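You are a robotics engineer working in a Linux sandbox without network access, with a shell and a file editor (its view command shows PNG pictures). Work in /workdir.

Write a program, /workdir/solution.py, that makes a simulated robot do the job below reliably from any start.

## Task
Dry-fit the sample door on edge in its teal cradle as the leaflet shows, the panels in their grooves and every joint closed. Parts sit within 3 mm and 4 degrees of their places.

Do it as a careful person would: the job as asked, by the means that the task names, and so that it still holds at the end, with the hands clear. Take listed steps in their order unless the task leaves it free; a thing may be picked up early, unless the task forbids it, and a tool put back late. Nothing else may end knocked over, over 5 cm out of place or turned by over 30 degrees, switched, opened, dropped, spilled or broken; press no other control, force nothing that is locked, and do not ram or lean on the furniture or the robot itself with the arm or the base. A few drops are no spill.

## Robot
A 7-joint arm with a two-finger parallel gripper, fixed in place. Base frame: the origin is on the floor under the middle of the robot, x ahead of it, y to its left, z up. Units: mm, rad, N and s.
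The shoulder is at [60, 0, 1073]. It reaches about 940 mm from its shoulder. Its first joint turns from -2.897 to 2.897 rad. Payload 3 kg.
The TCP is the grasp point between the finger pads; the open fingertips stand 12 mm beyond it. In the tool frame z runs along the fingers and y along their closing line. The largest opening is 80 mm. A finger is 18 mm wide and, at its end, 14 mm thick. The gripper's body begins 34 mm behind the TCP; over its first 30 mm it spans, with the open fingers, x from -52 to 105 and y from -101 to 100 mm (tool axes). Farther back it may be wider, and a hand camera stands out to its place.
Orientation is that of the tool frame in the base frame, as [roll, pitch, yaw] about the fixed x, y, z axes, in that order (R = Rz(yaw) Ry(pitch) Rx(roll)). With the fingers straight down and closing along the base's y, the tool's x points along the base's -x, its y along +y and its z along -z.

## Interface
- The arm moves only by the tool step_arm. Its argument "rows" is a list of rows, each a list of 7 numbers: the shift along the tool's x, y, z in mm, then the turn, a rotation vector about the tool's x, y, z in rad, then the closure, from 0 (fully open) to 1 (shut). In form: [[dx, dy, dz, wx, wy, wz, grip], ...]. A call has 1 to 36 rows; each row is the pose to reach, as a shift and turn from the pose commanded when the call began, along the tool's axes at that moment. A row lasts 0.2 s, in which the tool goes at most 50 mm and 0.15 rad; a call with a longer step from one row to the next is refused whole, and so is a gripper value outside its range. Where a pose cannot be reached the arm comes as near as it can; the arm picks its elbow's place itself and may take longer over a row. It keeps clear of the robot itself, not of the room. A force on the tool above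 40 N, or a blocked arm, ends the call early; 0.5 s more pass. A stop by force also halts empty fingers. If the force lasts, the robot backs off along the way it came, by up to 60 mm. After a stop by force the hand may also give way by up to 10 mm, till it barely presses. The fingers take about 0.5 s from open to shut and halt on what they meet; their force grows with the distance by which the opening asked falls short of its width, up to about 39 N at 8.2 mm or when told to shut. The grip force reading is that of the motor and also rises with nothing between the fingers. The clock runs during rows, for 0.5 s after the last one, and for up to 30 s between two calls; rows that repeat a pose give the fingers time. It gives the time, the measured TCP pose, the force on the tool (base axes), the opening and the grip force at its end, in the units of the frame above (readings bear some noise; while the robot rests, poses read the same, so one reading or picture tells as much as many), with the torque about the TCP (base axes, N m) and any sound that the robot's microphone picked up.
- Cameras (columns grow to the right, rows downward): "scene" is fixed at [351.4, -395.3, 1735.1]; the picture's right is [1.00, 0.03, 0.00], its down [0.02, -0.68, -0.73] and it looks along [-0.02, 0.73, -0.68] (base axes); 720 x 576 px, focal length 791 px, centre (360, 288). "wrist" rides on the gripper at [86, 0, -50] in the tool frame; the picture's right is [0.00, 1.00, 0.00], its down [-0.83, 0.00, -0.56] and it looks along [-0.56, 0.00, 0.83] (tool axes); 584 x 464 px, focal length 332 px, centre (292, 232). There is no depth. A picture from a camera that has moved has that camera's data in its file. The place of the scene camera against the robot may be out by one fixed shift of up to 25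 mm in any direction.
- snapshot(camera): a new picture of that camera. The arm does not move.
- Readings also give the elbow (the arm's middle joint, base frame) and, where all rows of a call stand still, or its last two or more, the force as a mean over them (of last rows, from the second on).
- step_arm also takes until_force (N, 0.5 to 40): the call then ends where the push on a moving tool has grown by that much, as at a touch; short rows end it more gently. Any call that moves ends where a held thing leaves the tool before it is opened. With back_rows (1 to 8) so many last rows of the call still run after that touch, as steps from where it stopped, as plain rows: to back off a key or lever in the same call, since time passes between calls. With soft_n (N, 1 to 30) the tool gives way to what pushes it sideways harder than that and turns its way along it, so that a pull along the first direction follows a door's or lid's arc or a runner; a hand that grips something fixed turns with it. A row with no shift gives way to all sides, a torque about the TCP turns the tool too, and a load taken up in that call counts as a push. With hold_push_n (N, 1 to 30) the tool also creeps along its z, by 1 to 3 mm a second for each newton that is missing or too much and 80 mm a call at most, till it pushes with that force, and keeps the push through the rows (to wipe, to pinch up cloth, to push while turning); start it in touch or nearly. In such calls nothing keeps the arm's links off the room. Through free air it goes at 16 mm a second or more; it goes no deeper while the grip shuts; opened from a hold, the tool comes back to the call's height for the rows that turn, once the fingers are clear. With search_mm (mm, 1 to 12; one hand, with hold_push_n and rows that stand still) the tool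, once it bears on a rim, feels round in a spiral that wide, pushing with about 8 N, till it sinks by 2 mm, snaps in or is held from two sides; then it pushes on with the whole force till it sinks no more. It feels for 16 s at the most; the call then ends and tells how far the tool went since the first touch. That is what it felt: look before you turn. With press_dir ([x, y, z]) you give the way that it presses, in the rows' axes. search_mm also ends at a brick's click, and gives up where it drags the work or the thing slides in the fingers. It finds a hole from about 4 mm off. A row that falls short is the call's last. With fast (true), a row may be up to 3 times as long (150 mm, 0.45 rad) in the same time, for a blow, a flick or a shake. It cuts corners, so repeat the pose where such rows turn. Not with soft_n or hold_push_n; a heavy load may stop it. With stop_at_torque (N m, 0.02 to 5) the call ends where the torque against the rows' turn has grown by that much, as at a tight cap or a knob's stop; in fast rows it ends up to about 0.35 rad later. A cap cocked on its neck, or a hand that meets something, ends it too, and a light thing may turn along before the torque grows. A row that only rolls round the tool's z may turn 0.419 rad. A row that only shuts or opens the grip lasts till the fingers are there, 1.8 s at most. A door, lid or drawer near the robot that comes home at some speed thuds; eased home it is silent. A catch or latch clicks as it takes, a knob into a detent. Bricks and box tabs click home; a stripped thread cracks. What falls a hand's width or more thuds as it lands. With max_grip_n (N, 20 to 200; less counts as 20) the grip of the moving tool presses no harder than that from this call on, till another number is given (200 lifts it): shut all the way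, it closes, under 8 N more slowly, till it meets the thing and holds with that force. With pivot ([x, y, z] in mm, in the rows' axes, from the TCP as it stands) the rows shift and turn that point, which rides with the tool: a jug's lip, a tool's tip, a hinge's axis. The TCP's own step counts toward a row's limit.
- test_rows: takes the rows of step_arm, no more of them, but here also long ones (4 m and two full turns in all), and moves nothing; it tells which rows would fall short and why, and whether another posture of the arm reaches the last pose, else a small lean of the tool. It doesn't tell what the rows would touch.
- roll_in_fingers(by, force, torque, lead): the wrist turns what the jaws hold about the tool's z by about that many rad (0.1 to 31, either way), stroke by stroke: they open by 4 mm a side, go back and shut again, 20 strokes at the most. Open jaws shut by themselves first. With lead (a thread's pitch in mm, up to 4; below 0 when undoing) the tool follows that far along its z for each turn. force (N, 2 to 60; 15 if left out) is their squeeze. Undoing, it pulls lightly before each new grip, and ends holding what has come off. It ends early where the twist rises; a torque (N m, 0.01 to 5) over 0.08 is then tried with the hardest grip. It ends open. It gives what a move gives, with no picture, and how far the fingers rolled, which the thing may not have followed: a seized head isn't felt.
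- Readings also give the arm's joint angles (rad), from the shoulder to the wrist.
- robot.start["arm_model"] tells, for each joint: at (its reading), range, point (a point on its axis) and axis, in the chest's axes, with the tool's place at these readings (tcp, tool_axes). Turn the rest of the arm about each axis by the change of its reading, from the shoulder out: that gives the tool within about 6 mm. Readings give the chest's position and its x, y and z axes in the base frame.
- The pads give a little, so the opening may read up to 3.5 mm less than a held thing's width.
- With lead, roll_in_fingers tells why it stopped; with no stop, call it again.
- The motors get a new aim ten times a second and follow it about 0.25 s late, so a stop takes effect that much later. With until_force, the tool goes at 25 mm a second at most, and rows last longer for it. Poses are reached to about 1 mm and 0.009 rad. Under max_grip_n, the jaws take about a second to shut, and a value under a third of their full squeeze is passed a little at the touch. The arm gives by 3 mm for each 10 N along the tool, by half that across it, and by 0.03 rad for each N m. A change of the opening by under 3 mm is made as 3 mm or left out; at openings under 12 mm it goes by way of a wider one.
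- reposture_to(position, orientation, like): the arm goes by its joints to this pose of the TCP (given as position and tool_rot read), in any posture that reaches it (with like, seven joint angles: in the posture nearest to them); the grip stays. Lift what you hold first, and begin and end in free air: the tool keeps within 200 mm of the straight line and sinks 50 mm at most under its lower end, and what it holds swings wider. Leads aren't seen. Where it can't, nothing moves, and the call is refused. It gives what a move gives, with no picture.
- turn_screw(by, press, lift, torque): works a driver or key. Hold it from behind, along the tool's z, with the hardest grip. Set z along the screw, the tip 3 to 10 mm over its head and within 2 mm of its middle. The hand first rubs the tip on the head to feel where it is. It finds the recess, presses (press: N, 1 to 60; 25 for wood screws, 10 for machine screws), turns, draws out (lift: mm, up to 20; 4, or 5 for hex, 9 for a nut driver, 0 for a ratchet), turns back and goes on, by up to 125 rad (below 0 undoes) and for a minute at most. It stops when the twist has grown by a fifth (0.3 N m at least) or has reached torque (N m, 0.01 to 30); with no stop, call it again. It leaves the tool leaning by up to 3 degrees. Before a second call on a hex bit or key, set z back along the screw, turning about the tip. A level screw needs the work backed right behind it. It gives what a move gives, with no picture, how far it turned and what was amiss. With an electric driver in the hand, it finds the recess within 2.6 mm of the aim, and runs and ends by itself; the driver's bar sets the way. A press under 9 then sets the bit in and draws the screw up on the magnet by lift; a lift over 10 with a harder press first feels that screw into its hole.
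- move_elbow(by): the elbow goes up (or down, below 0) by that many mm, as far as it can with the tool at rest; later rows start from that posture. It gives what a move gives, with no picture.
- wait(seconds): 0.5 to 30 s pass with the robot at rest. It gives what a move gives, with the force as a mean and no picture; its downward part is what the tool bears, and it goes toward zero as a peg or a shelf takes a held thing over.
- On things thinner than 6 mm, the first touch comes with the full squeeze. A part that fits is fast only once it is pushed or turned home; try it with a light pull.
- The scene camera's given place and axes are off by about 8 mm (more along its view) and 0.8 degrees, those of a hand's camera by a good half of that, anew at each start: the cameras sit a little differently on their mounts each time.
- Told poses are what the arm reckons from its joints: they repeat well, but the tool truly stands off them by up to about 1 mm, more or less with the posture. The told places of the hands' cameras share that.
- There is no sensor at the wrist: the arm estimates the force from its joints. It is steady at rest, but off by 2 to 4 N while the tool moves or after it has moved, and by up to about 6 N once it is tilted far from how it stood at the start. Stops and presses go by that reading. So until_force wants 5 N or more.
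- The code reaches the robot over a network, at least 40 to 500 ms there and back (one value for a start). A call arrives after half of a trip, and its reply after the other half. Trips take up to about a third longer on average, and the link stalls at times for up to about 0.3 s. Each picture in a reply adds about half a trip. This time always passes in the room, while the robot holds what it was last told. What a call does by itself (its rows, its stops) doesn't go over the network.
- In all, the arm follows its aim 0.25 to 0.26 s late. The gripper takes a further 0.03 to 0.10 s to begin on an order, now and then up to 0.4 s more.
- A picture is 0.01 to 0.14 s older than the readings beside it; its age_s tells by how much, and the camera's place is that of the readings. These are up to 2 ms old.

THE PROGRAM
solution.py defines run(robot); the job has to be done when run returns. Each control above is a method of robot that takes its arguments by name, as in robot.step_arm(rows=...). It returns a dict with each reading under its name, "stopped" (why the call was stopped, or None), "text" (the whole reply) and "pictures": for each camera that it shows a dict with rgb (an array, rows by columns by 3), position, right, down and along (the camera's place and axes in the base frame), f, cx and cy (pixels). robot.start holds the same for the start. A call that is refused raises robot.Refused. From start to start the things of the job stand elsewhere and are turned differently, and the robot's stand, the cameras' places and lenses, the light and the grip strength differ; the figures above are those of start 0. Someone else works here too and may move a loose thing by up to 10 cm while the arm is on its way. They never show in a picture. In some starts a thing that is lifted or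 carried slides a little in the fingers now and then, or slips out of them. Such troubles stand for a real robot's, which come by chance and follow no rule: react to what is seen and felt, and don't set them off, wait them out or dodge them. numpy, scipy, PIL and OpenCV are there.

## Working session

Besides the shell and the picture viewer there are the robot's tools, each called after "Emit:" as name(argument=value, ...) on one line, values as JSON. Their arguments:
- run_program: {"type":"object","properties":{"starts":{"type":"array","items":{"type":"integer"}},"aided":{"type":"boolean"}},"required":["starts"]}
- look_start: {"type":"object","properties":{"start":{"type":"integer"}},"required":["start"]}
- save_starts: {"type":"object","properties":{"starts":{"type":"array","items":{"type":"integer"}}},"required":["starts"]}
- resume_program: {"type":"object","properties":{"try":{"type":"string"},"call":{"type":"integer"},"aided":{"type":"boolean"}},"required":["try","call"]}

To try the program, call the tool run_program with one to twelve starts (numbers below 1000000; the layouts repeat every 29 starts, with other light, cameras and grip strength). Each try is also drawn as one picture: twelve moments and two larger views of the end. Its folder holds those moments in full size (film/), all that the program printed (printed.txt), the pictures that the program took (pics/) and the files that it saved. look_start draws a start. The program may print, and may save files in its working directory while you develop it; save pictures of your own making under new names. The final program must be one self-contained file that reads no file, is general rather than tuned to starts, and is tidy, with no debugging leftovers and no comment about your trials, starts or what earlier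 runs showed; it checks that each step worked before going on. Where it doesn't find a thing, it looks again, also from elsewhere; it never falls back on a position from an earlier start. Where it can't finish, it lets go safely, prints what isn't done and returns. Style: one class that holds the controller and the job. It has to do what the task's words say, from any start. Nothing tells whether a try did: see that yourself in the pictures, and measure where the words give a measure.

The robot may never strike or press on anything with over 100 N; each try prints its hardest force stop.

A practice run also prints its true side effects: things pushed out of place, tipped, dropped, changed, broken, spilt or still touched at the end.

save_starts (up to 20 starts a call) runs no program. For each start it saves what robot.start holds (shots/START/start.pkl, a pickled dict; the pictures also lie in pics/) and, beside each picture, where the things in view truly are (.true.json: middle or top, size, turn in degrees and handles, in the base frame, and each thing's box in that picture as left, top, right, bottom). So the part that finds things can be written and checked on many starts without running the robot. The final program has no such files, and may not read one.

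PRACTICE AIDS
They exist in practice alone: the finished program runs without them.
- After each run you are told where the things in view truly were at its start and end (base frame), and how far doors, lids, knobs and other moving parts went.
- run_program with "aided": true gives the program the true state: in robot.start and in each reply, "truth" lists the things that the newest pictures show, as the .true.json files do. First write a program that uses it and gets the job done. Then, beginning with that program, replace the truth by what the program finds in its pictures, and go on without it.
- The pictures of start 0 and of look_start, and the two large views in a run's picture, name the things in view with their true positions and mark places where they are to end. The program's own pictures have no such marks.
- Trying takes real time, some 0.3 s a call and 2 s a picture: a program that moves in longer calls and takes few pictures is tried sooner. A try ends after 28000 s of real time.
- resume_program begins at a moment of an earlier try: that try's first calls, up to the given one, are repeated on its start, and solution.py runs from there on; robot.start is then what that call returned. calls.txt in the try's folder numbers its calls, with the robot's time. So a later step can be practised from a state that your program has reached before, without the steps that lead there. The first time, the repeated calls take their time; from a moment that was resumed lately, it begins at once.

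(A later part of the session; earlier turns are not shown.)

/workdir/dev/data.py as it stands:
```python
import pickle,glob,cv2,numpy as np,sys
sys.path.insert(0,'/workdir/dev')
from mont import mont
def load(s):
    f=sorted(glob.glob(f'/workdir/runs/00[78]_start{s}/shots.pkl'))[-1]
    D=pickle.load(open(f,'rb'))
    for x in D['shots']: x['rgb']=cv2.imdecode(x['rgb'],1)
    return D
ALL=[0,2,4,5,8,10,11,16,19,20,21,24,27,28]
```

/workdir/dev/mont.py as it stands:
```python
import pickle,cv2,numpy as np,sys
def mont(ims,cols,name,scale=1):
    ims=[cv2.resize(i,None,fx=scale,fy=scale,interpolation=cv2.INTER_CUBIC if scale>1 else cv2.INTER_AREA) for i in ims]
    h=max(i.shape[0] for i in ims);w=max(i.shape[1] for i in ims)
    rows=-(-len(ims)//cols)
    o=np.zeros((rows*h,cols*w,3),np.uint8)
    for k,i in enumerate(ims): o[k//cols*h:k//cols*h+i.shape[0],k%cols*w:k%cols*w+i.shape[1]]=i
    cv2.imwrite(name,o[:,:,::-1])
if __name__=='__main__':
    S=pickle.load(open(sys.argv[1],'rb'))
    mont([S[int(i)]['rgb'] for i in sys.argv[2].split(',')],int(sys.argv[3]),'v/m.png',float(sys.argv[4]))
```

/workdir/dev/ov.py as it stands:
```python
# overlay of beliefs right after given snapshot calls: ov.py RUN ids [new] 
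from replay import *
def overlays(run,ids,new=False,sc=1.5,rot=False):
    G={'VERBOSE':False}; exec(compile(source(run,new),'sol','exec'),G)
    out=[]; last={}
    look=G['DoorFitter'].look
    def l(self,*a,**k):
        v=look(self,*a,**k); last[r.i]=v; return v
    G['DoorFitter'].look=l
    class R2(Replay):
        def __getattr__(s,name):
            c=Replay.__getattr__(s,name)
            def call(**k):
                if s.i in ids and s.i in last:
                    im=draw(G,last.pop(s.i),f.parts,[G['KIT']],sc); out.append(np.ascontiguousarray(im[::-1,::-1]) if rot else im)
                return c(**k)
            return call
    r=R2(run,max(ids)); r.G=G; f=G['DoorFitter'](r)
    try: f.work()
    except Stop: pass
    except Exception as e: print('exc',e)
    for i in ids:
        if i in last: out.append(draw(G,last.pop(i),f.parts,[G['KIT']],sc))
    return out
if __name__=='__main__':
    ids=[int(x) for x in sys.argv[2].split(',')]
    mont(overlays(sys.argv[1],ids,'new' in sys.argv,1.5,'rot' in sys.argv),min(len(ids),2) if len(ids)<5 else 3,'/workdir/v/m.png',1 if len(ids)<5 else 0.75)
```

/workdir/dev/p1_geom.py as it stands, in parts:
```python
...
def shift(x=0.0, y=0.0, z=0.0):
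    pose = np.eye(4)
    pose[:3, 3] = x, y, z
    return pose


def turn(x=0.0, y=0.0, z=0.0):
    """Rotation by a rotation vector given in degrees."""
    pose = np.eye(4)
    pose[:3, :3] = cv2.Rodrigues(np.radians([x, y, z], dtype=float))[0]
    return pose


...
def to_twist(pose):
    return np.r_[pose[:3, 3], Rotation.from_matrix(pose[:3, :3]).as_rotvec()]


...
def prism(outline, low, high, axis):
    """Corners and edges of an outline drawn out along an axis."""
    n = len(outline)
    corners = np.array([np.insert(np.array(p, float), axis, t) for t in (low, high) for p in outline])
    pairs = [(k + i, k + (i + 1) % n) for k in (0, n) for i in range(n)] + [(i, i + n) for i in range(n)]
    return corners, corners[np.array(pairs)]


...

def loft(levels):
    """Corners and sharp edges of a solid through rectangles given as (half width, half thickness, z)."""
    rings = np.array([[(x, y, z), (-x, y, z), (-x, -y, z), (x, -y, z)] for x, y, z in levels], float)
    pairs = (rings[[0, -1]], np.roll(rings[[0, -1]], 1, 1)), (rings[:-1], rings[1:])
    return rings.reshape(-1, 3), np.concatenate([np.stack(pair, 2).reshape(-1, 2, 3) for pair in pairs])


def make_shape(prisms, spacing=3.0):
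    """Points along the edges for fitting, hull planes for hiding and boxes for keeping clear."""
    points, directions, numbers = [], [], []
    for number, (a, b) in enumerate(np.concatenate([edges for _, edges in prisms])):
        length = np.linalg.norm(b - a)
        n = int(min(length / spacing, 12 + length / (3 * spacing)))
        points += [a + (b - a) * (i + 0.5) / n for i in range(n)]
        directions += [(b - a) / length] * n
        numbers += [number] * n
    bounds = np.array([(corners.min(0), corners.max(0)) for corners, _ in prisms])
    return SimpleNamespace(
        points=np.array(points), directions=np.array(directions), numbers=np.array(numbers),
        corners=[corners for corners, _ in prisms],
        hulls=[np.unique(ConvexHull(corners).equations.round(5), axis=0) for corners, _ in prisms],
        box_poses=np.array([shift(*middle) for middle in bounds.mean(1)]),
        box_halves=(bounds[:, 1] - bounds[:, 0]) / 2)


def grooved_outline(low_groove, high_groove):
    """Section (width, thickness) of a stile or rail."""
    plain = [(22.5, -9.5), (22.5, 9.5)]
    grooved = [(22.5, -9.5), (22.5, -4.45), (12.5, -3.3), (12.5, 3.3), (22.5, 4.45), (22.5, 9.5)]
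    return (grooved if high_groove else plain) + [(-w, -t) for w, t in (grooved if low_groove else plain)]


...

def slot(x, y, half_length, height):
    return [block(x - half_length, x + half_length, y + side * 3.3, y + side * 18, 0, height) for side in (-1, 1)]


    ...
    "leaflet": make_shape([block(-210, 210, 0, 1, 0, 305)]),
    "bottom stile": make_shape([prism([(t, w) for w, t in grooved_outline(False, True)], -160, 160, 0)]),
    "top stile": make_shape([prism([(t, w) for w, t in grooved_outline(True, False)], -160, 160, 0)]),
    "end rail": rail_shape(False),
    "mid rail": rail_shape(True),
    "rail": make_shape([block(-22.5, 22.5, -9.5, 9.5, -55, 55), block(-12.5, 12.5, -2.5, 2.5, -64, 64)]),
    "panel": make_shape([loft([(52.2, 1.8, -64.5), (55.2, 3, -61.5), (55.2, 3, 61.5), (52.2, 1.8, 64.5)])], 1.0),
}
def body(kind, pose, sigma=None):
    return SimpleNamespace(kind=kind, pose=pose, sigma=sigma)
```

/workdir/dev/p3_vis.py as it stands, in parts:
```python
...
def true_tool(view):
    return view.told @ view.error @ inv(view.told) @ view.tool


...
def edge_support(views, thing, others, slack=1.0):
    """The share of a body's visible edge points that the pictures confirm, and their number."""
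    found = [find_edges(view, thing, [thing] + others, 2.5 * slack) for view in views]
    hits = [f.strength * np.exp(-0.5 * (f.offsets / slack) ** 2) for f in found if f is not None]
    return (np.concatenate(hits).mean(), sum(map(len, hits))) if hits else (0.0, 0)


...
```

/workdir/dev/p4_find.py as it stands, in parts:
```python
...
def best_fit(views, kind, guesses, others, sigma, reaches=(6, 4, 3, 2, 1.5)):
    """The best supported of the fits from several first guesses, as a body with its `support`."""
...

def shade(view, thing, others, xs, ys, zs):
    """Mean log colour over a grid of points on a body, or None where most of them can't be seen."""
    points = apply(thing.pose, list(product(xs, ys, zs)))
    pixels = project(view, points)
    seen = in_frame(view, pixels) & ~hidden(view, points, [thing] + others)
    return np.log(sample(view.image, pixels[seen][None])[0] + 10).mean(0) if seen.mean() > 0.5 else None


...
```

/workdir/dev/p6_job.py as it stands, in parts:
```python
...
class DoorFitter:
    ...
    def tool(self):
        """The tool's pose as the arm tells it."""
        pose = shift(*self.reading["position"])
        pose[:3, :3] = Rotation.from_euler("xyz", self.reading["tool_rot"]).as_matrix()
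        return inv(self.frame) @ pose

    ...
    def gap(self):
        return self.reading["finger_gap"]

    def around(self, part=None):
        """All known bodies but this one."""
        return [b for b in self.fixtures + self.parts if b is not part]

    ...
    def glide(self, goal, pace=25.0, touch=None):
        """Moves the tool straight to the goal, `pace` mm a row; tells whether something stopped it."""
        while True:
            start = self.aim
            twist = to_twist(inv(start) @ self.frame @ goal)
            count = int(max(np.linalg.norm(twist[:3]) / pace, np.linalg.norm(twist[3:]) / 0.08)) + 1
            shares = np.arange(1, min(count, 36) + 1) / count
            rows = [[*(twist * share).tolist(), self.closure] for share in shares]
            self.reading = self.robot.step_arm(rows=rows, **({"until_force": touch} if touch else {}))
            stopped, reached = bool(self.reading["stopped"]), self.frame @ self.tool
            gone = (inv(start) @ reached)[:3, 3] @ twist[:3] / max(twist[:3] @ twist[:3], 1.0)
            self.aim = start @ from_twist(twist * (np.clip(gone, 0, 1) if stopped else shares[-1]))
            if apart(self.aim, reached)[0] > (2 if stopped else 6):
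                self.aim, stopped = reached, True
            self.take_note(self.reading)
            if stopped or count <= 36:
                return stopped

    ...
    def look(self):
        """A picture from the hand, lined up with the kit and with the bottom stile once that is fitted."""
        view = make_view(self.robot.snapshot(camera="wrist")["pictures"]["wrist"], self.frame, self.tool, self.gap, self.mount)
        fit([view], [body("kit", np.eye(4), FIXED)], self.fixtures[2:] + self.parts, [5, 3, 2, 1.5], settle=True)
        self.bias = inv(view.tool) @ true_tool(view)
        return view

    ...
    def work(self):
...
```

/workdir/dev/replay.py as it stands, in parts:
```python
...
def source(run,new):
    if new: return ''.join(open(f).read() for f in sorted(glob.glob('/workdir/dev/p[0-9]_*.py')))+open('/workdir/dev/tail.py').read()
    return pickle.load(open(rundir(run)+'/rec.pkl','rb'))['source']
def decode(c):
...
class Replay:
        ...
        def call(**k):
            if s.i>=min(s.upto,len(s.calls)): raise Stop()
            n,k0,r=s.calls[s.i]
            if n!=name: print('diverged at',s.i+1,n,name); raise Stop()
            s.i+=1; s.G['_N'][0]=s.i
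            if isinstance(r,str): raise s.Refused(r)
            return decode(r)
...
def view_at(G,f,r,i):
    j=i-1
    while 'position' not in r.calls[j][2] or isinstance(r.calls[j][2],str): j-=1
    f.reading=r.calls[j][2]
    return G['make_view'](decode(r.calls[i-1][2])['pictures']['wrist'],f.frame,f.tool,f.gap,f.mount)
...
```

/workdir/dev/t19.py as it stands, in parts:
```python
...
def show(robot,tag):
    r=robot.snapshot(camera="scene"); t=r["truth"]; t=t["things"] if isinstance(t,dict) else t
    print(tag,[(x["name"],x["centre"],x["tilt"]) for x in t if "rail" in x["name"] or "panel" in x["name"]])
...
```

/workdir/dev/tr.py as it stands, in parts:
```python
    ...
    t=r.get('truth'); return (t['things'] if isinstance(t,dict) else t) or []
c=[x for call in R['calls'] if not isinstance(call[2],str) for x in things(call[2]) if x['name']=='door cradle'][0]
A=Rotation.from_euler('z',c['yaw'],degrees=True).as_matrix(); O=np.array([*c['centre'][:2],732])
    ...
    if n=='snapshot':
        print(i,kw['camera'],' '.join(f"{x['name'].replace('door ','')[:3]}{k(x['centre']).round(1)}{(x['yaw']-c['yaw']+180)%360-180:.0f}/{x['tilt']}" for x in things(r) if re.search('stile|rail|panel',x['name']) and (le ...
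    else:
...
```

```bash
cd /workdir/dev && cat > slips.py <<'P'
# true events in aided runs: things moved while not held, shifts in the fingers, drops
from replay import *
import re
from scipy.spatial.transform import Rotation
def things(r):
    t=r.get('truth'); return [x for x in (t['things'] if isinstance(t,dict) else t) or []]
def analyse(d):
    R=pickle.load(open(d+'/rec.pkl','rb')); C=R['calls']
    cr=[x for call in C if not isinstance(call[2],str) for x in things(call[2]) if x['name']=='door cradle']
    if not cr: return
    c=cr[0]; A=Rotation.from_euler('z',c['yaw'],degrees=True).as_matrix(); O=np.array([*c['centre'][:2],732]); k=lambda p:(np.array(p)-O)@A
    out=[]; last=[]; held=None; pose=None; lastclose=0
    for i,(n,kw,r) in enumerate(C,1):
        if isinstance(r,str): continue
        if n!='snapshot':
            pose=(np.array(r['position']),Rotation.from_euler('xyz',r['tool_rot']).as_matrix())
            if n=='step_arm':
                cl=kw['rows'][-1][6]
                if cl==1 and lastclose<1 and last:
                    x=min(last,key=lambda x:np.linalg.norm(x['centre']-pose[0]))
                    held=dict(name=x['name'],off=(x['centre']-pose[0])@pose[1],gap=r['finger_gap'],z=pose[0][2],i=i,seen=np.zeros(3))
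                if cl<1: held=None
                lastclose=cl
            if held and r['finger_gap']<held['gap']-3:
                out.append(f"{i} DROP {held['name']} +{pose[0][2]-held['z']:.0f} at{k(pose[0]).round()} {n[:4]} {'S' if r['stopped'] else ''} {r.get('sound') or ''}"); held=None
            elif r.get('sound'): out.append(f"{i} sound {r['sound']}")
            continue
        T=[x for x in things(r) if re.search('stile|rail|panel',x['name'])]
        if held:
            X=[x for x in T if x['name']==held['name']]
            if X:
                x=min(X,key=lambda x:np.linalg.norm((x['centre']-pose[0])@pose[1]-held['off']))
                dd=(x['centre']-pose[0])@pose[1]-held['off']
                if np.linalg.norm((dd-held['seen'])[[0,2]])>2.2 and np.linalg.norm(dd)<100: out.append(f"{i} shift {held['name']} g{held['gap']:.0f} {dd.round()} tilt{x['tilt']}"); held['seen']=dd
        elif kw['camera']=='wrist': last=T
    print(os.path.basename(d),'; '.join(out).replace('door ',''))
for a in sys.argv[1:]:
    for d in sorted(glob.glob(f'/workdir/runs/{a}*')):
        if os.path.exists(d+'/rec.pkl'): analyse(d)
P
python slips.py 012 013 014
```

```text
012_start0 247 shift panel g6 [ 2. -0. -1.] tilt2
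013_start0 
014_start1 156 shift mid rail g19 [-5. -0.  2.] tilt1; 203 shift end rail g45 [-69.  -0. -11.] tilt123
014_start11 
014_start20 41 DROP stile +37 at[  1. 111.  74.] step S ; 103 shift end rail g45 [ 1.  1. -2.] tilt92
014_start24 60 shift mid rail g45 [0. 2. 4.] tilt90; 136 shift end rail g19 [-2.  1. -0.] tilt0; 183 shift mid rail g45 [-3.  3. -0.] tilt179
014_start26 45 shift end rail g44 [3. 1. 1.] tilt92; 90 DROP end rail +69 at[-137.    1.  220.] step  
014_start6 41 shift stile g19 [-1.  0. 17.] tilt179; 71 shift end rail g45 [3. 1. 1.] tilt0
014_start7 
014_start8 
```

```bash
cd /workdir/dev && sed -n '/^44 /,/^58 /p' ../runs/014_start6/log.txt | cut -c1-160;  grep -A4 "drag end" ../runs/014_start6/log.txt | cut -c1-160 | tail -12; python tr.py 014_start6 46 60 all | cut -c1-250 | grep -v repo;  python tr.py 014_start6 171 199 all | grep -v repo | cut -c1-250 | sed -n '1p;8,30p'
```

```text
44 lower [-0.3 0.41 15] [-1.8 -0.1 3.4] True
46 STEP left end rail
46 drag end rail [-295.2 126.1 9.7] [-277.5 143.8 9.7] [25 30] 12 0.37
50 refit end rail 0.58 [-0.08 -0.79 -1.3 0.07 0.12 -0.53] [-296.2 125.4 10.5]
55 dragged -3.9 [-1.5 -1.8 6.1] None
56 STEP left end rail
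56 pick end rail 4 60 [-165.1 -150.1 9.7] [0 -4 -40 -35.2 -35.2 -84.9]
60 refit end rail 0.82 [0 -0.69 -0.08 0.28 -0.04 -0.18] [-165.1 -150.2 10.4]
64 gap 45.1 40.8 [0.1 0.6 -1.2]
72 refit end rail 0.89 [0.7 -0.43 1.8 -0.03 0.16 0.1] [-137.4 -0.33 183]
75 refit end rail 0.87 [0.56 -0.56 1.4 -0.06 0.14 0.09] [-137.1 -0.05 152.5]
77 lower [-0.23 -0.19 0.44] [-0.9 1.6 2.7] True
83 inspect bottom stile 0.86 0.61 [0.21 0.24 32.5] 35.1
83 inspect end rail 0.72 0.72 [-137.8 0.14 110.1] 110.2
83 STEP left end rail
83 pick end rail 0 41 [-137.8 0.14 110.1] [0 0 41 180 0 0]
85 refit end rail 0.6 [0.36 -0.29 0.33 -0.14 -0.12 -0.25] [-138.2 0.43 110.4]
89 gap 19 40.7 [-0.1 -1.2 2.6]
94 refit end rail 0.51 [0.01 -0.61 0.22 -0.12 -0 -0.01] [-137.2 -0.09 194.1]
97 refit end rail 0.53 [0.15 -0.78 -0.13 -0.11 0.38 0.04] [-137.9 -0.2 161.9]
99 lower [0.1 0.44 0.7] [0.8 -0.5 2.9] True
104 inspect bottom stile 0.87 0.6 [0.09 0.18 32.5] 35.2
104 inspect end rail 0.73 0.59 [-137.3 0.2 110.1] 112.5
104 STEP left panel
104 pick panel 0 28 [310.7 50.7 63.6] [0 0 50.5 180 0 0]
106 refit panel 0.82 [-0.57 -0.55 0.16 -0.02 -0.14 0.02] [310.1 50.1 63.7]
110 gap 5.9 41 [-1.3 1.7 0.1]
115 refit panel 0.6 [0.18 -0.54 0.21 -0.18 -0.24 -0] [-53.5 -0.15 160.1]
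118 refit panel 0.7 [0.1 -0.47 0.26 -0.24 -0.52 -0.01] [-53.7 -0.58 127.2]
120 lower [0.13 0.97 0.02] [-1.1 -0.9 0.1] True
122 slide [0.34 -0.38 1.2] [0.9 0.4 -1] False
128 inspect panel 0.81 0.61 [-70.1 0.04 109.5] 116.2
128 inspect bottom stile 0.81 0.64 [0.04 0.01 32.5] 34.2
128 inspect end rail 0.67 0.49 [-138 0.09 110] 112.6
128 STEP mid rail
128 pick mid rail 1.7 72 [-275 -124.1 9.6] [0 -9 -40 -35.2 -35.2 -84.9]
131 refit mid rail 0.81 [0.1 -0.79 -0.3 -0.38 -0.01 -0.31] [-274.7 -124.1 10.4]
135 gap 44.8 40.7 [-1 2.3 3]
143 refit mid rail 0.89 [0.64 -0.36 0.33 0.34 0.02 -0.35] [54.7 -0.21 158.2]
146 refit mid rail 0.85 [0.5 -0.26 0.25 0.53 0.03 -0.31] [55.1 0.24 126]
148 lower [-0.46 -0.51 1.1] [-1.1 -0.5 2.9] True
154 inspect panel 0.85 0.69 [-70 0.01 109.5] 111.4
154 inspect bottom stile 0.76 0.56 [0.04 0.24 32.6] 35
154 inspect end rail 0.65 0.45 [-137.7 0.07 110] 112.8
154 inspect mid rail 0.75 0.63 [54.7 0.02 110] 115.1
154 STEP mid rail
154 pick mid rail 0 41 [54.7 0.02 110] [0 0 41 180 0 0]
156 refit mid rail 0.61 [0.33 -0.38 0.25 -0.25 -0.13 0.21] [54.4 0.4 110.3]
160 gap 19 40.6 [-1.2 0.6 1.7]
162 slide [-0.38 0.29 1.9] [-0.4 1.1 -0.3] False
168 inspect panel 0.76 0.44 [-69.7 -0.04 109.5] 112.2
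168 inspect bottom stile 0.8 0.68 [-0.09 0.23 32.6] 33.9
168 inspect end rail 0.66 0.66 [-137.8 0.12 110.1] 110.3
168 inspect mid rail 0.81 0.67 [0.26 0.22 110.1] 112.4
168 STEP right end rail
168 pick end rail 2.2 72 [-277.5 143.8 9.7] [0 -9 -40 -39 -39 -83.7]
171 refit end rail 0.13 [0.24 -0.36 -0.66 0.04 5.2 0.46] [-277.5 143.1 10]
171 MISHAP the end rail is no longer where it was
174 inspect panel 0.72 0.47 [-69.7 -0.01 109.5] 111.9
174 inspect bottom stile 0.81 0.81 [0.01 0.18 32.5] 33
174 inspect end rail 0.67 0.52 [-137.8 0.1 110] 112.3
174 inspect mid rail 0.74 0.59 [0.25 0.02 110] 115.2
184 survey [pan[-70 -0 109]0.78 bot[0 0 33]0.76 end[-138 0 110]0.78 mid[0 0 110]0.78 pan[311 -60 64]0.76 top[201 -136 22]0.82 end[-279 141 9]0.76]
184 STEP right end rail
184 drag end rail [-279.2 141.1 9.1] [-304.2 141.1 9.1] [25 30] 12 0.87
186 refit end rail 0.71 [0.04 -1.4 -1.1 0.1 0.11 -1.3] [-279.7 140.1 10.5]
191 dragged -3.8 [0.2 0.5 11.4] None
196 inspect panel 0.72 0.39 [-69.7 -0.11 109.4] 115.8
196 inspect bottom stile 0.83 0.84 [0.03 0.15 32.5] 32.9
196 inspect end rail 0.67 0.46 [-137.6 -0.09 110] 112.6
196 inspect mid rail 0.74 0.6 [0.26 0.03 110] 115.1
196 STEP right end rail
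196 pick end rail 2.2 72 [-304.2 141.1 9.1] [0 -9 -40 -39 -39 -83.7]
199 refit end rail 0.12 [-1.5 -0.48 0.31 -0.27 -1.4 0.07] [-305.6 141.5 9.6]
199 MISHAP the end rail is no longer where it was
202 inspect panel 0.71 0.42 [-69.6 0.01 109.5] 113
202 inspect bottom stile 0.81 0.74 [-0.02 0.07 32.5] 33.6
202 inspect end rail 0.68 0.5 [-137.8 0.09 110.1] 112.7
202 inspect mid rail 0.83 0.68 [0.18 0.15 110.1] 112.2
212 survey [pan[-70 0 109]0.78 bot[-0 0 33]0.76 end[-138 0 110]0.78 mid[0 0 110]0.78 pan[311 -60 64]0.73 top[201 -136 21]0.81 end[-292 143 9]0.78]
212 STEP right end rail
212 pick end rail 1.7 72 [-291.6 143 9.2] [0 -9 -40 -35.2 -35.2 -84.9]
215 refit end rail 0.74 [0.23 -1.7 0.02 0.1 0.26 -0.38] [-291.3 142.9 10.9]
219 gap 44.8 40.6 [0.2 1.9 0.8]
225 refit end rail 0.85 [1.5 0.94 0.72 0.1 0.22 -0.3] [136.6 0.78 193.3]
228 refit end rail 0.88 [0.28 0.23 1.2 0 -0.15 -0.27] [139.8 -0.35 161.7]
230 lower [0.47 -0.14 0.44] [0.4 1.1 -0.3] True
236 inspect panel 0.76 0.46 [-69.8 0.08 109.5] 112.1
236 inspect bottom stile 0.76 0.69 [0.08 0.21 32.6] 33.7
236 inspect end rail 0.66 0.47 [-137.8 0.2 110] 112.5
236 inspect mid rail 0.84 0.73 [0.31 0.32 110.1] 112.1
236 inspect end rail 0.73 0.56 [138 -0.04 110] 112.6
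236 STEP right panel
236 pick panel 0 28 [310.8 -60.3 64.2] [0 0 50.5 180 0 0]
238 refit panel 0.87 [-0.69 0.03 0.18 -0.31 0.05 0.3] [310.1 -60.2 64.4]
242 gap 5.9 40.7 [-0.7 1.7 2.4]
247 refit panel 0.68 [0.47 -0.45 0.15 -0.15 0.08 -0.04] [70.2 -0.21 279.8]
250 refit panel 0.69 [0.26 -0.11 0.11 -0.13 0.04 -0.01] [68.2 -0.3 248.5]
253 lower [-0.52 0.78 1.5] [-0.1 0.4 2.1] True
258 inspect panel 0.7 0.4 [-69.8 0.02 109.5] 114.1
258 inspect bottom stile 0.7 0.52 [0.07 0.16 32.6] 34.5
258 inspect end rail 0.66 0.47 [-137.8 0.13 110] 112.7
258 inspect mid rail 0.76 0.59 [-0.46 -0.07 110] 112.6
258 inspect panel 0.77 0.53 [67.6 -0.13 109.4] 110.7
258 inspect end rail 0.68 0.49 [137.7 -0.09 109.9] 112.7
258 STEP top stile
258 pick top stile 0 41 [200.8 -135.6 21.4] [0 0 13.5 180 0 0]
260 refit top stile 0.76 [0.02 0.17 0.11 -0.02 0 0.1] [200.8 -135.5 21.6]
264 gap 19 40.6 [-0.1 -0.8 2.2]
269 refit top stile 0.89 [-0 -0.28 0.04 0.05 -0.21 0.02] [0.02 0.63 239.1]
272 refit top stile 0.88 [-0 -0.19 0.21 0.04 -0.35 0.04] [-0.51 -0.44 205.5]
274 lower [-0.28 0.65 1.1] [-1 1.5 1.4] True
279 inspect panel 1 0 [-69.8 0 109.5] 118.5
279 inspect bottom stile 0.7 0.59 [0.08 0.19 32.6] 33.7
279 inspect end rail 0.56 0.61 [-137.9 0.28 110.1] 110.9
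279 inspect mid rail 0.69 0.7 [-0.44 -0.16 110] 110.1
279 inspect panel 1 0.23 [67.6 0 109.5] 119.9
279 inspect top stile 0.74 0.38 [0.18 0.07 187.4] 196.4
279 inspect end rail 0.6 0.66 [137.9 -0.11 110] 110.6
279 END []
46 drag end rail [-295.2 126.1 9.7] [-277.5 143.8 9.7] [25 30] 12 0.37
50 refit end rail 0.58 [-0.08 -0.79 -1.3 0.07 0.12 -0.53] [-296.2 125.4 10.5]
55 dragged -3.9 [-1.5 -1.8 6.1] None
56 STEP left end rail
56 pick end rail 4 60 [-165.1 -150.1 9.7] [0 -4 -40 -35.2 -35.2 -84.9]
--
184 drag end rail [-279.2 141.1 9.1] [-304.2 141.1 9.1] [25 30] 12 0.87
186 refit end rail 0.71 [0.04 -1.4 -1.1 0.1 0.11 -1.3] [-279.7 140.1 10.5]
191 dragged -3.8 [0.2 0.5 11.4] None
196 inspect panel 0.72 0.39 [-69.7 -0.11 109.4] 115.8
196 inspect bottom stile 0.83 0.84 [0.03 0.15 32.5] 32.9
46 step [ 199.6 -135.4   95.8] F [-1.6 -1.3 -1.3] T [ 0.3  -0.08  0.05] 33.3   [  0.2   0.2 -45. ]
47 step [ 199.7 -135.3   95.9] F [-1.8 -0.8 -1.4] T [ 0.28 -0.11  0.06] 80.1   [0. 0. 0.]
50 wrist sti[ 0.7  0.7 32. ]0/0 sti[ 200.1 -135.1   22. ]0/180 end[-165.5 -149.9    9. ]-20/90 mid[-275.1 -123.7    9. ]-117/90 end[-294.9  126.6    9. ]-50/90 pan[309.7 -59.4  64. ]0/0 pan[310.4  50.2  64. ]0/0
51 step [-294.6  127.7  103.7] F [-1.5  2.2  0.9] T [ 0.06 -0.37  0.22] 12.0   [0. 0. 0.]
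52 step [-296.3  127.3   47.6] F [-2.8 -0.6  1.8] T [ 0.3  -0.29  0.07] 12.0   [34.   0.5 46.1]
53 step [-296.2  127.2   35.1] F [-1.   1.1  0.9] T [ 0.22 -0.32  0.27] 12.0 stopped in row 10: the force on the tool changed b  [11.6 -0.1 16.3]
54 step [-296.4  127.6   35.1] F [0.6 0.8 7.9] T [ 0.16 -0.34  0.22] 12.3   [ 2.6 -0.   3.7]
55 step [-278.   146.    34.9] F [ 0.2 -2.3  6.1] T [ 0.41 -0.41  0.28] 12.0   [-15.8 -17.   12.1]
56 step [-276.8  145.4   73.5] F [-1.3  0.4  1.4] T [ 0.18 -0.23  0.  ] 12.0   [-26.2   0.5 -36.6]
57 step [-277.1  145.5   74.2] F [-1.5  0.2  1.3] T [ 0.19 -0.29 -0.01] 79.5   [0. 0. 0.]
60 wrist sti[ 0.7  0.7 32. ]0/0 sti[ 200.1 -135.1   22. ]0/180 end[-165.5 -149.9    9. ]-20/90 mid[-275.1 -123.7    9. ]-118/90 end[-279.3  140.7    9. ]-36/90 pan[309.7 -59.4  64. ]0/0 pan[310.4  50.2  64. ]0/0
171 wrist sti[ 0.7  0.7 32. ]0/0 sti[ 200.1 -135.1   22. ]0/180 end[-137.9    0.7  110. ]0/0 mid[ -0.    1.4 110. ]0/180 end[-279.3  140.7    9. ]-36/90 pan[309.7 -59.4  64. ]0/0 pan[-70.    0.7 109. ]0/0
184 wrist sti[ 0.7  0.7 32. ]0/0 sti[ 200.1 -135.1   22. ]0/180 end[-137.9    0.7  110. ]0/0 mid[ -0.    1.4 110. ]0/180 end[-279.3  140.7    9. ]-36/90 pan[309.7 -59.4  64. ]0/0 pan[-70.    0.7 109. ]0/0
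186 wrist sti[ 0.7  0.7 32. ]0/0 sti[ 200.1 -135.1   22. ]0/180 end[-137.9    0.7  110. ]0/0 mid[ -0.    1.4 110. ]0/180 end[-279.3  140.7    9. ]-36/90 pan[309.7 -59.4  64. ]0/0 pan[-70.    0.7 109. ]0/0
187 step [-296.6  121.7  102.9] F [-0.4  1.5  0.4] T [ 0.15 -0.11  0.17] 12.6   [0. 0. 0.]
188 step [-297.3  120.5   45.7] F [-1.5 -0.2  0.2] T [ 0.36 -0.42  0.15] 12.6   [20.9  0.  52.7]
189 step [-297.8  121.8   34.5] F [-1.7 -1.   0.4] T [ 0.3  -0.41  0.24] 12.6 stopped in row 10: the force on the tool changed b  [ 7.  -0.1 18.8]
190 step [-297.8  121.5   34.4] F [ 1.  -2.3  9.1] T [ 0.17 -0.23  0.21] 12.6   [ 1.6 -0.   4.2]
191 step [-308.6  117.2   34.4] F [-0.2  0.5 11.4] T [ 0.29 -0.46  0.2 ] 12.6   [ 3.9 12.1  0. ]
192 step [-308.9  115.2   73.5] F [-1.3  1.6 -0.2] T [-0.05 -0.25  0.2 ] 12.6   [-16.3   0.9 -41.9]
193 step [-309.1  115.2   73.7] F [-1.8  1.2  0. ] T [ 0.01 -0.34  0.17] 80.1   [0. 0. 0.]
196 wrist sti[ 0.7  0.7 32. ]0/0 sti[ 200.1 -135.1   22. ]0/180 end[-137.9    0.7  110. ]0/0 mid[ -0.    1.4 110. ]0/180 end[-291.3  142.8    9. ]-26/90 pan[309.7 -59.4  64. ]0/0 pan[-70.    0.7 109. ]0/0
199 wrist sti[ 0.7  0.7 32. ]0/0 sti[ 200.1 -135.1   22. ]0/180 end[-137.9    0.7  110. ]0/0 mid[ -0.    1.4 110. ]0/180 end[-291.3  142.8    9. ]-26/90 pan[309.7 -59.4  64. ]0/0 pan[-70.    0.7 109. ]0/0
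```

```bash
cd /workdir/dev && for s in 20 8 11; do grep -E "top stile|lower" ../runs/014_start$s/log.txt | tail -7 | cut -c1-150; n=$(tail -1 ../runs/014_start$s/log.txt | cut -d' ' -f1); python tr.py 014_start$s $((n-22)) $n all | grep wrist | sed 's/end.*//'; done; sed -n '/^4[0-4] /p' ../runs/014_start6/log.txt; python ov.py 014_start6 42,247,269,94
```

```text
263 STEP top stile
263 pick top stile 0 41 [199.8 -134.7 20] [0 0 13.5 180 0 0]
265 refit top stile 0.65 [-0.02 -0.77 -0.11 0.05 -0.16 -0.01] [199.8 -135.5 19.9]
274 refit top stile 0.68 [0 0.75 0.13 -0.12 -0.67 0.3] [-0.34 0.24 236.4]
277 refit top stile 0.65 [0 0.24 0.18 -0.03 -0.71 0.06] [0.03 -0.55 203.9]
279 lower [0.16 0.76 -1] [0.4 -0.6 2] True
284 inspect top stile 0.71 0.37 [-1.8 -0.27 187.3] 190.4
263 wrist sti[ 0.  0. 32.]0/0 sti[ 198.7 -135.1   22. ]0/180 
265 wrist sti[ 0.  0. 32.]0/0 sti[ 198.7 -135.1   22. ]0/180 
274 wrist sti[ 0.  0. 32.]0/0 sti[ -1.4   1.4 237. ]0/180 
277 wrist sti[ 0.  0. 32.]0/0 sti[ -1.4  -0.  205. ]0/180 
284 wrist sti[ 0.  0. 32.]0/0 sti[ -2.1   0.7 187. ]0/180 
268 STEP top stile
268 pick top stile 0 41 [200 -134.9 19.9] [0 0 13.5 180 0 0]
271 refit top stile 0.78 [-0.55 -0.56 -0.06 0.13 0.27 -0.03] [199.5 -135.4 19.9]
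281 refit top stile 0.6 [-0 -0.1 0.35 -0.03 -1.1 0.04] [-0.02 0.03 237.4]
284 refit top stile 0.42 [0 -0.3 0.18 0.03 -0.32 -0.1] [-0.11 -0.17 206.4]
286 lower [-0.49 0.47 -1.3] [1.2 -1.3 1] True
291 inspect top stile 0.76 0.4 [-2.1 0.18 187.4] 190.7
271 wrist sti[ 0.7  0.7 32. ]0/0 sti[ 198.  -134.4   22. ]0/180 
281 wrist sti[ 0.7  0.7 32. ]0/0 sti[ -0.7   0.7 240. ]0/179 
284 wrist sti[ 0.7  0.7 32. ]0/0 sti[ -1.4   1.4 208. ]0/180 
291 wrist sti[ 0.7  0.7 32. ]0/0 sti[ -2.1   0.7 187. ]0/180 
213 STEP top stile
213 pick top stile 0 41 [-229.9 105.2 20.5] [0 0 13.5 180 0 0]
215 refit top stile 0.74 [0.04 -0.19 0 0.02 -0.15 0.33] [-229.8 105.1 20.5]
225 refit top stile 0.75 [-0 -0.1 0.2 0.01 -0.91 -0.31] [1 0.25 235.9]
228 refit top stile 0.78 [-0 -0.25 0.16 0.04 -0.88 0.06] [-0.81 -0.03 203.1]
230 lower [-0.44 0.67 -1] [-0.4 1.1 3.4] True
235 inspect top stile 0.69 0.44 [1.5 0.15 187.4] 190.1
213 wrist sti[ 0.  0. 32.]0/0 sti[-229.  105.   22.]0/180 
215 wrist sti[ 0.  0. 32.]0/0 sti[-229.  105.   22.]0/180 
225 wrist sti[ 0.  0. 32.]0/0 sti[  1.  -0. 237.]0/180 
228 wrist sti[ 0.  0. 32.]0/0 sti[  0.   0. 204.]0/179 
235 wrist sti[ 0.  0. 32.]0/0 sti[  1.  -0. 187.]0/180 
42 refit top stile 0.29 [-0 0.09 -0 -0.02 -0.17 -0.21] [200.4 -134.5 62.2]
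44 lower [-0.3 0.41 15] [-1.8 -0.1 3.4] True
```

View /workdir/v/m.png

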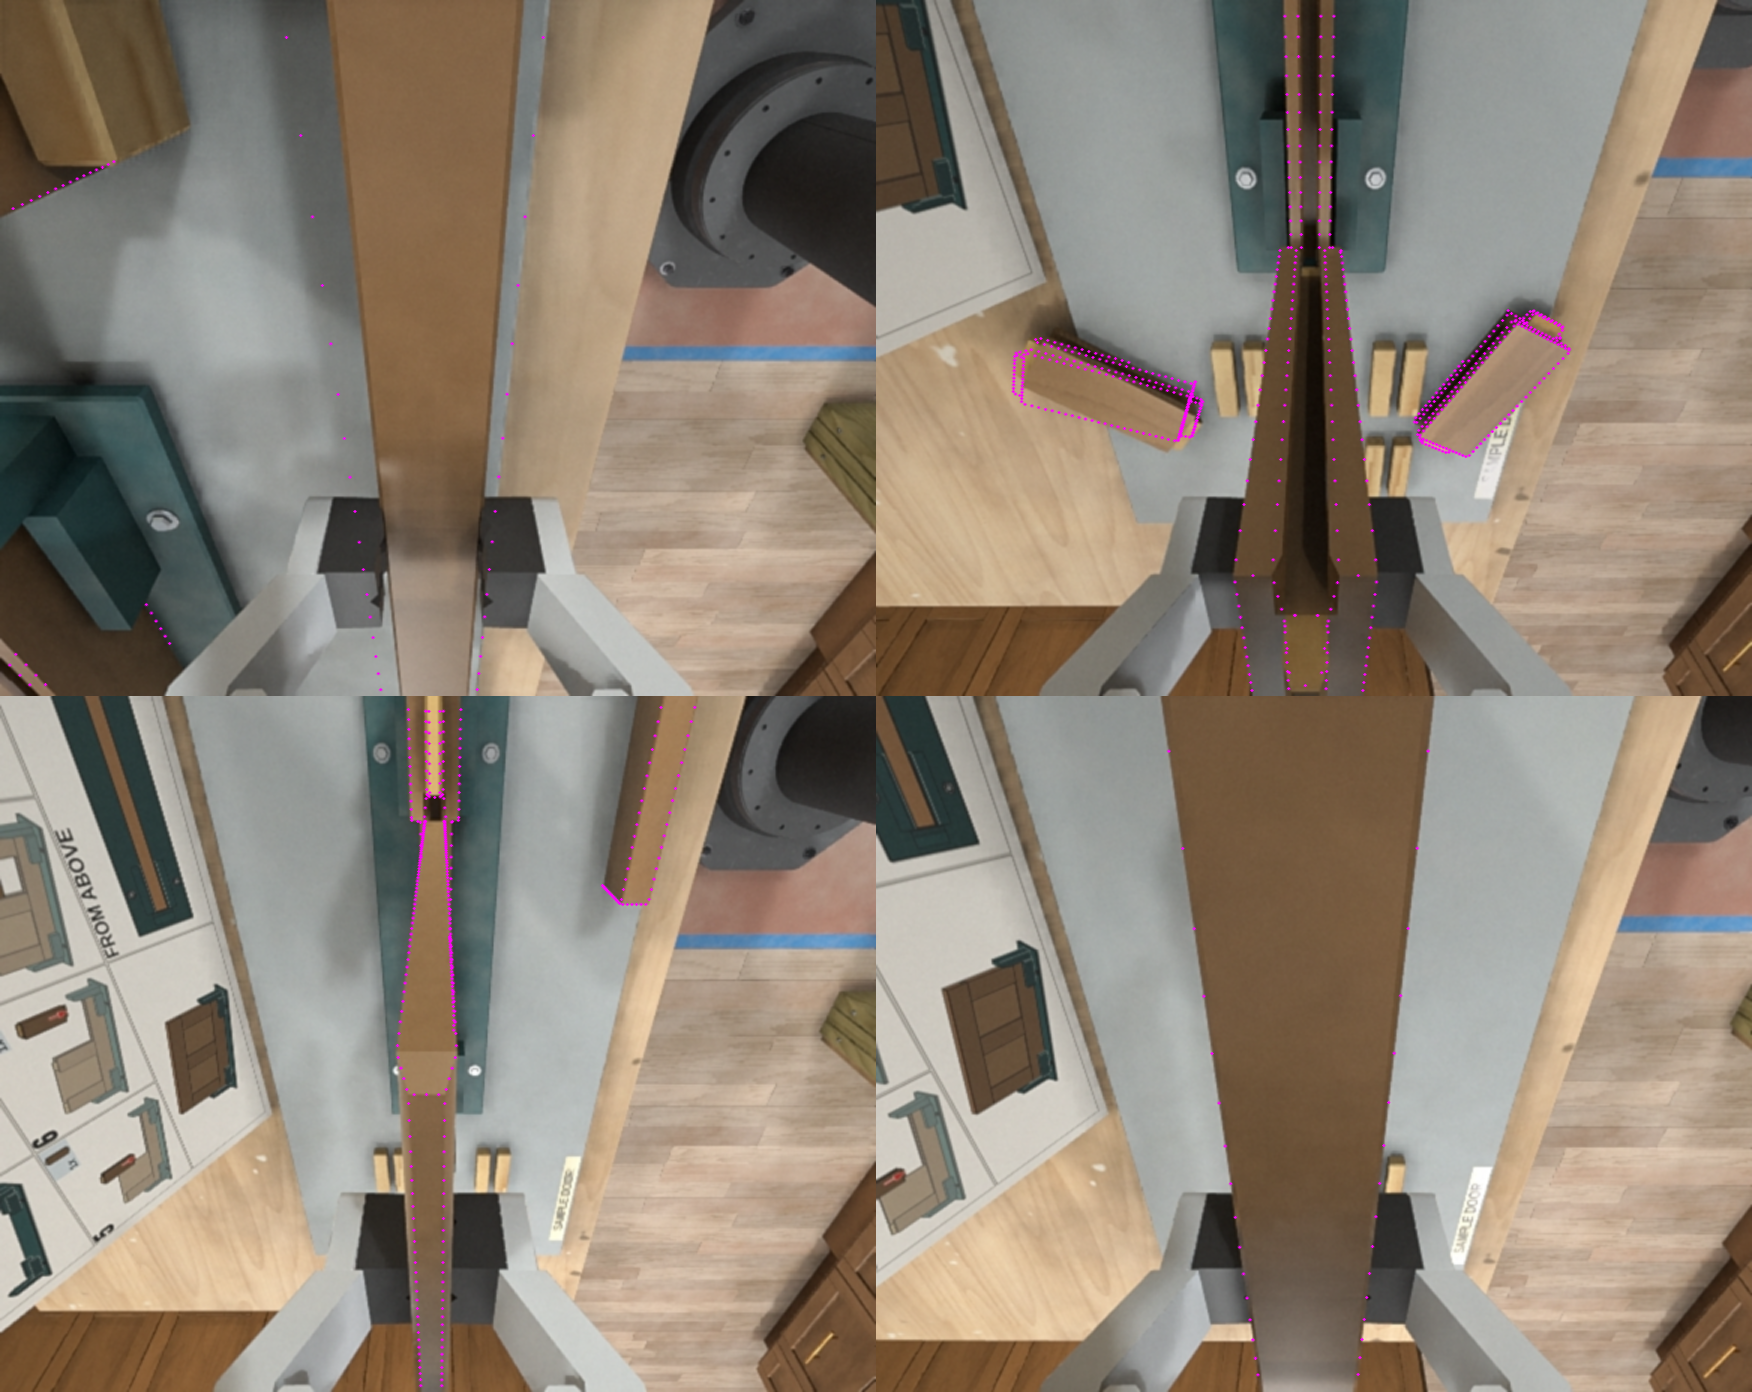

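```bash
cd /workdir/dev && python - <<'P'
s=open('p1_geom.py').read()
def rep(a,b):
    global s
    assert s.count(a)==1,(s.count(a),a)
    s=s.replace(a,b)
a=s.index('def loft('); b=s.index('def make_shape')
s=s[:a]+'''def tongue(x0, x1, heights):
    """Corners and edges of a 6 mm plate through these heights; at its tips it is chamfered."""
    rings = np.array([[(x1 - inset, y, z), (x0 + inset, y, z), (x0 + inset, -y, z), (x1 - inset, -y, z)]
                      for z in heights for inset, y in [(3, 1.8) if abs(z) > 62 else (0, 3)]], float)
    pairs = (rings[[0, -1]], np.roll(rings[[0, -1]], 1, 1)), (rings[:-1], rings[1:])
    return rings.reshape(-1, 3), np.concatenate([np.stack(pair, 2).reshape(-1, 2, 3) for pair in pairs])


'''+s[b:]
a=s.index('def grooved_outline('); b=s.index('def slot')
s=s[:a]+'''def grooved_outline(low_groove, high_groove, mouth):
    """Section (width, thickness) of a stile or rail."""
    plain = [(22.5, -9.5), (22.5, 9.5)]
    grooved = [(22.5, -9.5), (22.5, -mouth), (12.5, -3.3), (12.5, 3.3), (22.5, mouth), (22.5, 9.5)]
    return (grooved if high_groove else plain) + [(-w, -t) for w, t in (grooved if low_groove else plain)]


def stile_shape(groove_up):
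    return make_shape([prism([(t, w) for w, t in grooved_outline(not groove_up, groove_up, 4.45)], -160, 160, 0)], 2.0)


def rail_shape(two_grooves):
    tenons = [tongue(-12.5 if two_grooves else -22.5, 12.5, end * np.array([55, 61.5, 64.5])) for end in (-1, 1)]
    return make_shape([prism(grooved_outline(two_grooves, True, 3.3), -55, 55, 2)] + tenons)


'''+s[b:]
a=s.index('    "bottom stile": make_shape'); b=s.index('    "end rail": rail_shape')
s=s[:a]+'''    "bottom stile": stile_shape(True),
    "top stile": stile_shape(False),
'''+s[b:]
rep('make_shape([loft([(52.2, 1.8, -64.5), (55.2, 3, -61.5), (55.2, 3, 61.5), (52.2, 1.8, 64.5)])], 1.0)','make_shape([tongue(-55.2, 55.2, (-64.5, -61.5, 61.5, 64.5))], 1.0)')
open('p1_geom.py','w').write(s)
P
cat > holds.py <<'P'
# collects the views of all check_hold calls of runs into cache/holds.pkl
from replay import *
import copy
out=[]
for d in [x for a in sys.argv[1:] for x in sorted(glob.glob(f'/workdir/runs/{a}*'))]:
    run=os.path.basename(d)
    G={'VERBOSE':False}; exec(compile(source(run,False),'sol','exec'),G)
    D=G['DoorFitter']; look=D.look; ch=D.check_hold; last=[0]
    def l(self,*a,**k): last[0]=look(self,*a,**k); return last[0]
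    def c(self,*a,**k):
        g=self.gripped.copy(); res=ch(self,*a,**k); v=copy.copy(last[0]); v.image=v.image.astype(np.float16)
        out.append(dict(run=run,i=r.i,view=v,kind=self.held.kind,gripped=g,fitted=self.in_hand,width=self.hold.width,others=copy.deepcopy([b for b in self.around(self.held) if b.kind!='table']))); return res
    D.look=l; D.check_hold=c
    r=Replay(run,300); r.G=G; f=D(r)
    try: f.work()
    except Stop: pass
    except Exception as e: print(run,'exc',e)
pickle.dump(out,open('cache/holds.pkl','wb')); print(len(out))
P
time python holds.py 014_start6 014_start24 014_start8 014_start7 014_start26
```

```text
014_start26 exc the top stile can't be gripped
85
real	4m51.631s
user	4m49.870s
sys	0m1.107s
```

```bash
cd /workdir/dev && python - <<'P'
s=open('p4_find.py').read()
s=s.replace('''def shade(''','''def likeliest(views, kind, guesses, others, slack, most):
    """The few guesses that the pictures support best as they are."""
    shares = [edge_support(views, body(kind, guess), others, slack)[0] for guess in guesses]
    return [guesses[i] for i in np.argsort(shares)[::-1][:most]]


def fit_in_hand(view, part, width, others):
    """Fits a held part, which may have slid and turned between the pads."""
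    tool = true_tool(view)
    if width > 40:
        sigma, reaches, slides = [0.7, 3, 3, 4, 0.7, 0.7], (14, 10, 7, 5, 3, 2, 1.5), product(range(-18, 19, 6), repeat=2)
    else:
        sigma, reaches = [0.4, 0.7, 0.4, 0.5, 1, 0.5], (6, 4, 3, 2, 1.5)
        slides = product([0] if "stile" in part.kind else (-6, -3, 0, 3, 6), range(-3, 28, 3))
    stayed = best_fit([view], part.kind, [part.pose], others, sigma, reaches)
    slips = [tool @ shift(x, 0, z) @ turn(y=pitch) @ inv(tool) @ part.pose
             for (x, z), pitch in product(slides, (0, -4, 4, -9, 9, -15, 15))]
    slid = best_fit([view], part.kind, likeliest([view], part.kind, slips, [], 4, 8), others,
                    np.maximum(sigma, [2, 0, 2, 0, 3, 0]) if width < 40 else sigma, (14, 10, 7, 5, 3, 2, 1.5))
    return slid if slid.support > stayed.support + 0.12 else stayed


def shade(''')
open('p4_find.py','w').write(s)
P
cat > t20.py <<'P'
from lib import *
H=pickle.load(open('cache/holds.pkl','rb')); rng=np.random.default_rng(int(sys.argv[2]) if len(sys.argv)>2 else 0)
res={}
for h in H[int(sys.argv[1])::2]:
    v=h['view']; v.image=v.image.astype(np.float32); T=true_tool(v); t=time.time()
    a=fit_in_hand(v,body(h['kind'],T@h['gripped']),h['width'],h['others']); dt=time.time()-t
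    d=to_twist(inv(T)@a.pose@inv(h['gripped']))[[0,2,4]]*[1,1,57.3]
    down=inv(T)[:3,:3]@[0,0,-1]
    slip=shift(*(down*[1,0,1]*rng.uniform(2,18)+[rng.normal()*1.5*('stile' not in h['kind']),0,0]))@turn(y=rng.normal()*3)
    b=fit_in_hand(v,body(h['kind'],T@inv(slip)@inv(T)@a.pose),h['width'],h['others'])
    e=to_twist(inv(T)@b.pose@inv(a.pose)@T)[[0,2,4]]*[1,1,57.3]
    key=f"{h['kind'][-5:]}{h['width']:.0f}"
    bad=abs(e[1])>1.5 or abs(e[2])>1.5 or (abs(e[0])>1.5 and 'stile' not in key)
    res.setdefault(key,[]).append([a.support,*abs(d),*abs(e),bad,dt])
    if bad or np.abs(d).max()>2 or a.support<0.5: print(h['run'][4:],h['i'],key,f'{a.support:.2f}',d.round(1),'| slip',(to_twist(slip)[[0,2,4]]*[1,1,57.3]).round(),f'{b.support:.2f}',e.round(1))
for k,r in res.items(): r=np.array(r); print(k,len(r),'min',r[:,0].min().round(2),r.mean(0))
P
(python t20.py 0 > k1.txt & python t20.py 1 > k2.txt; wait); cat k1.txt k2.txt
```

```text
start6 42 stile19 0.94 [-1.1 15.8  0.4] | slip [-0.  2.  1.] 0.94 [1.2 0.2 0.2]
start6 97  rail19 0.78 [ 0.4  0.2 -0.3] | slip [-1. 17.  0.] 0.74 [  0.8 -17.   -0.2]
start6 118 panel6 0.70 [-0.4 -0.3  0.5] | slip [-0. 16. -4.] 0.72 [ 0.8 -8.6 -0.6]
start6 250 panel6 0.69 [ 0.3 -0.1 -0. ] | slip [-1.  4.  1.] 0.66 [ 0.7 -3.9 -0.6]
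start24 61  rail45 0.64 [-0.1  4.4 -0.2] | slip [-0. 13. -0.] 0.64 [-0.   0.1  0. ]
start24 137  rail19 0.67 [-0.7 -0.5  0.4] | slip [-0. 10.  2.] 0.60 [ -0.3 -10.1  -1.2]
start24 158 panel6 0.56 [-0.3 -0.2  0.5] | slip [-2.  8.  5.] 0.52 [ 2.3 -7.6 -4.2]
start8 43 stile19 0.93 [-0.1 -2.1  0.2] | slip [-0.  7.  1.] 0.95 [-0.7 -0.2 -0.2]
start8 106  rail19 0.83 [-0.4 -0.6  0.3] | slip [-2.  8.  5.] 0.88 [  0.5 -11.5  -0.7]
start8 127 panel6 0.74 [-0.1 -0.1  0.2] | slip [ 1. 11. -1.] 0.65 [ -0.7 -11.4   0.9]
start8 260 panel6 0.68 [0.3 0.  0.2] | slip [-1. 18.  3.] 0.78 [ 4.1 -7.3 -2.2]
start8 284 stile19 0.85 [ 0.6 -2.1  1.1] | slip [ 0. 14.  1.] 0.84 [-0.5 -0.1 -0.1]
start7 89 panel6 0.61 [ 0.3 -0.2  0. ] | slip [-1. 14.  5.] 0.54 [  2.4 -13.3  -5.2]
start26 46  rail45 0.66 [ 2.3  1.3 -2.2] | slip [-2. 11. -2.] 0.69 [ 12.2 -15.   12.4]
start26 119  rail19 0.82 [-0.4 -0.6  0.5] | slip [-1. 17.  4.] 0.77 [  1.8 -16.8  -3.5]
start26 140 panel6 0.80 [ 0.3 -0.2  0.1] | slip [1. 3. 3.] 0.83 [ 0.9 -1.6 -0.5]
start26 230 panel6 0.78 [ 0.1 -0.1  0. ] | slip [0. 4. 1.] 0.72 [ 0.1 -4.  -0.7]
stile19 9 min 0.75 [0.87 0.26 2.43 0.46 0.4  0.26 0.23 0.   0.19]
 rail45 20 min 0.64 [0.78 0.54 0.69 0.32 0.73 0.81 0.74 0.05 0.41]
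 rail19 6 min 0.66 [0.76 0.46 0.49 0.49 0.77 9.36 0.97 0.67 0.57]
panel6 8 min 0.56 [0.7  0.26 0.14 0.2  1.5  7.21 1.87 1.   0.59]
start6 94  rail19 0.78 [-0.1 -0.2  0. ] | slip [ 1. 12. -2.] 0.70 [ -1.5 -11.7   1.5]
start6 115 panel6 0.60 [-0.  -0.2  0.2] | slip [-1. 17.  0.] 0.55 [  1.3 -17.   -0.5]
start6 247 panel6 0.68 [ 0.5 -0.2 -0.1] | slip [ 2.  7. -0.] 0.61 [-1.  -6.9  0.2]
start24 42  rail45 0.68 [-0.   2.9 -0.3] | slip [-1. 18.  1.] 0.69 [-0.  -0.  -0.1]
start24 161 panel6 0.65 [-0.3 -0.2  0.7] | slip [-2.  8.  5.] 0.74 [ 2.  -3.5 -1. ]
start8 62  rail45 0.62 [-0.3 -0.2 -0.7] | slip [1. 7. 1.] 0.67 [  1.3 -15.8 -13.7]
start8 109  rail19 0.84 [ 0.3 -0.  -0. ] | slip [-2.  8.  5.] 0.87 [  0.4 -11.5  -0.3]
start8 130 panel6 0.77 [-0.5 -0.2  0.6] | slip [ 1. 11. -1.] 0.67 [ -0.5 -11.5   0.6]
start8 257 panel6 0.68 [ 0.3 -0.   0.2] | slip [-1.  9.  5.] 0.78 [ 3.9 -9.7 -1.7]
start8 281 stile19 0.88 [ 0.6 -2.2  0.7] | slip [ 0. 18.  3.] 0.89 [-0.2  0.   0. ]
start7 92 panel6 0.74 [ 0.4 -0.2 -0. ] | slip [-1. 14.  5.] 0.82 [ 1.  -8.9 -0.6]
start7 179  rail45 0.75 [-0.8  2.4  2. ] | slip [ 0. 17.  3.] 0.77 [ 0. -0.  0.]
start26 137 panel6 0.79 [ 0.4 -0.2 -0. ] | slip [-1. 17.  4.] 0.76 [ -1.6 -17.7   6. ]
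start26 227 panel6 0.77 [ 0.4 -0.  -0.2] | slip [-0.  6. -2.] 0.73 [-0.2 -5.9  2.2]
stile19 8 min 0.75 [0.85 0.26 0.74 0.48 0.23 0.26 0.22 0.   0.19]
 rail45 22 min 0.6 [0.76 0.44 0.65 0.35 0.14 0.76 0.72 0.05 0.4 ]
 rail19 4 min 0.64 [0.78 0.39 0.29 0.31 0.73 6.08 0.75 0.5  0.58]
panel6 8 min 0.6 [ 0.71  0.34  0.16  0.25  1.45 10.12  1.6   1.    0.6 ]
```

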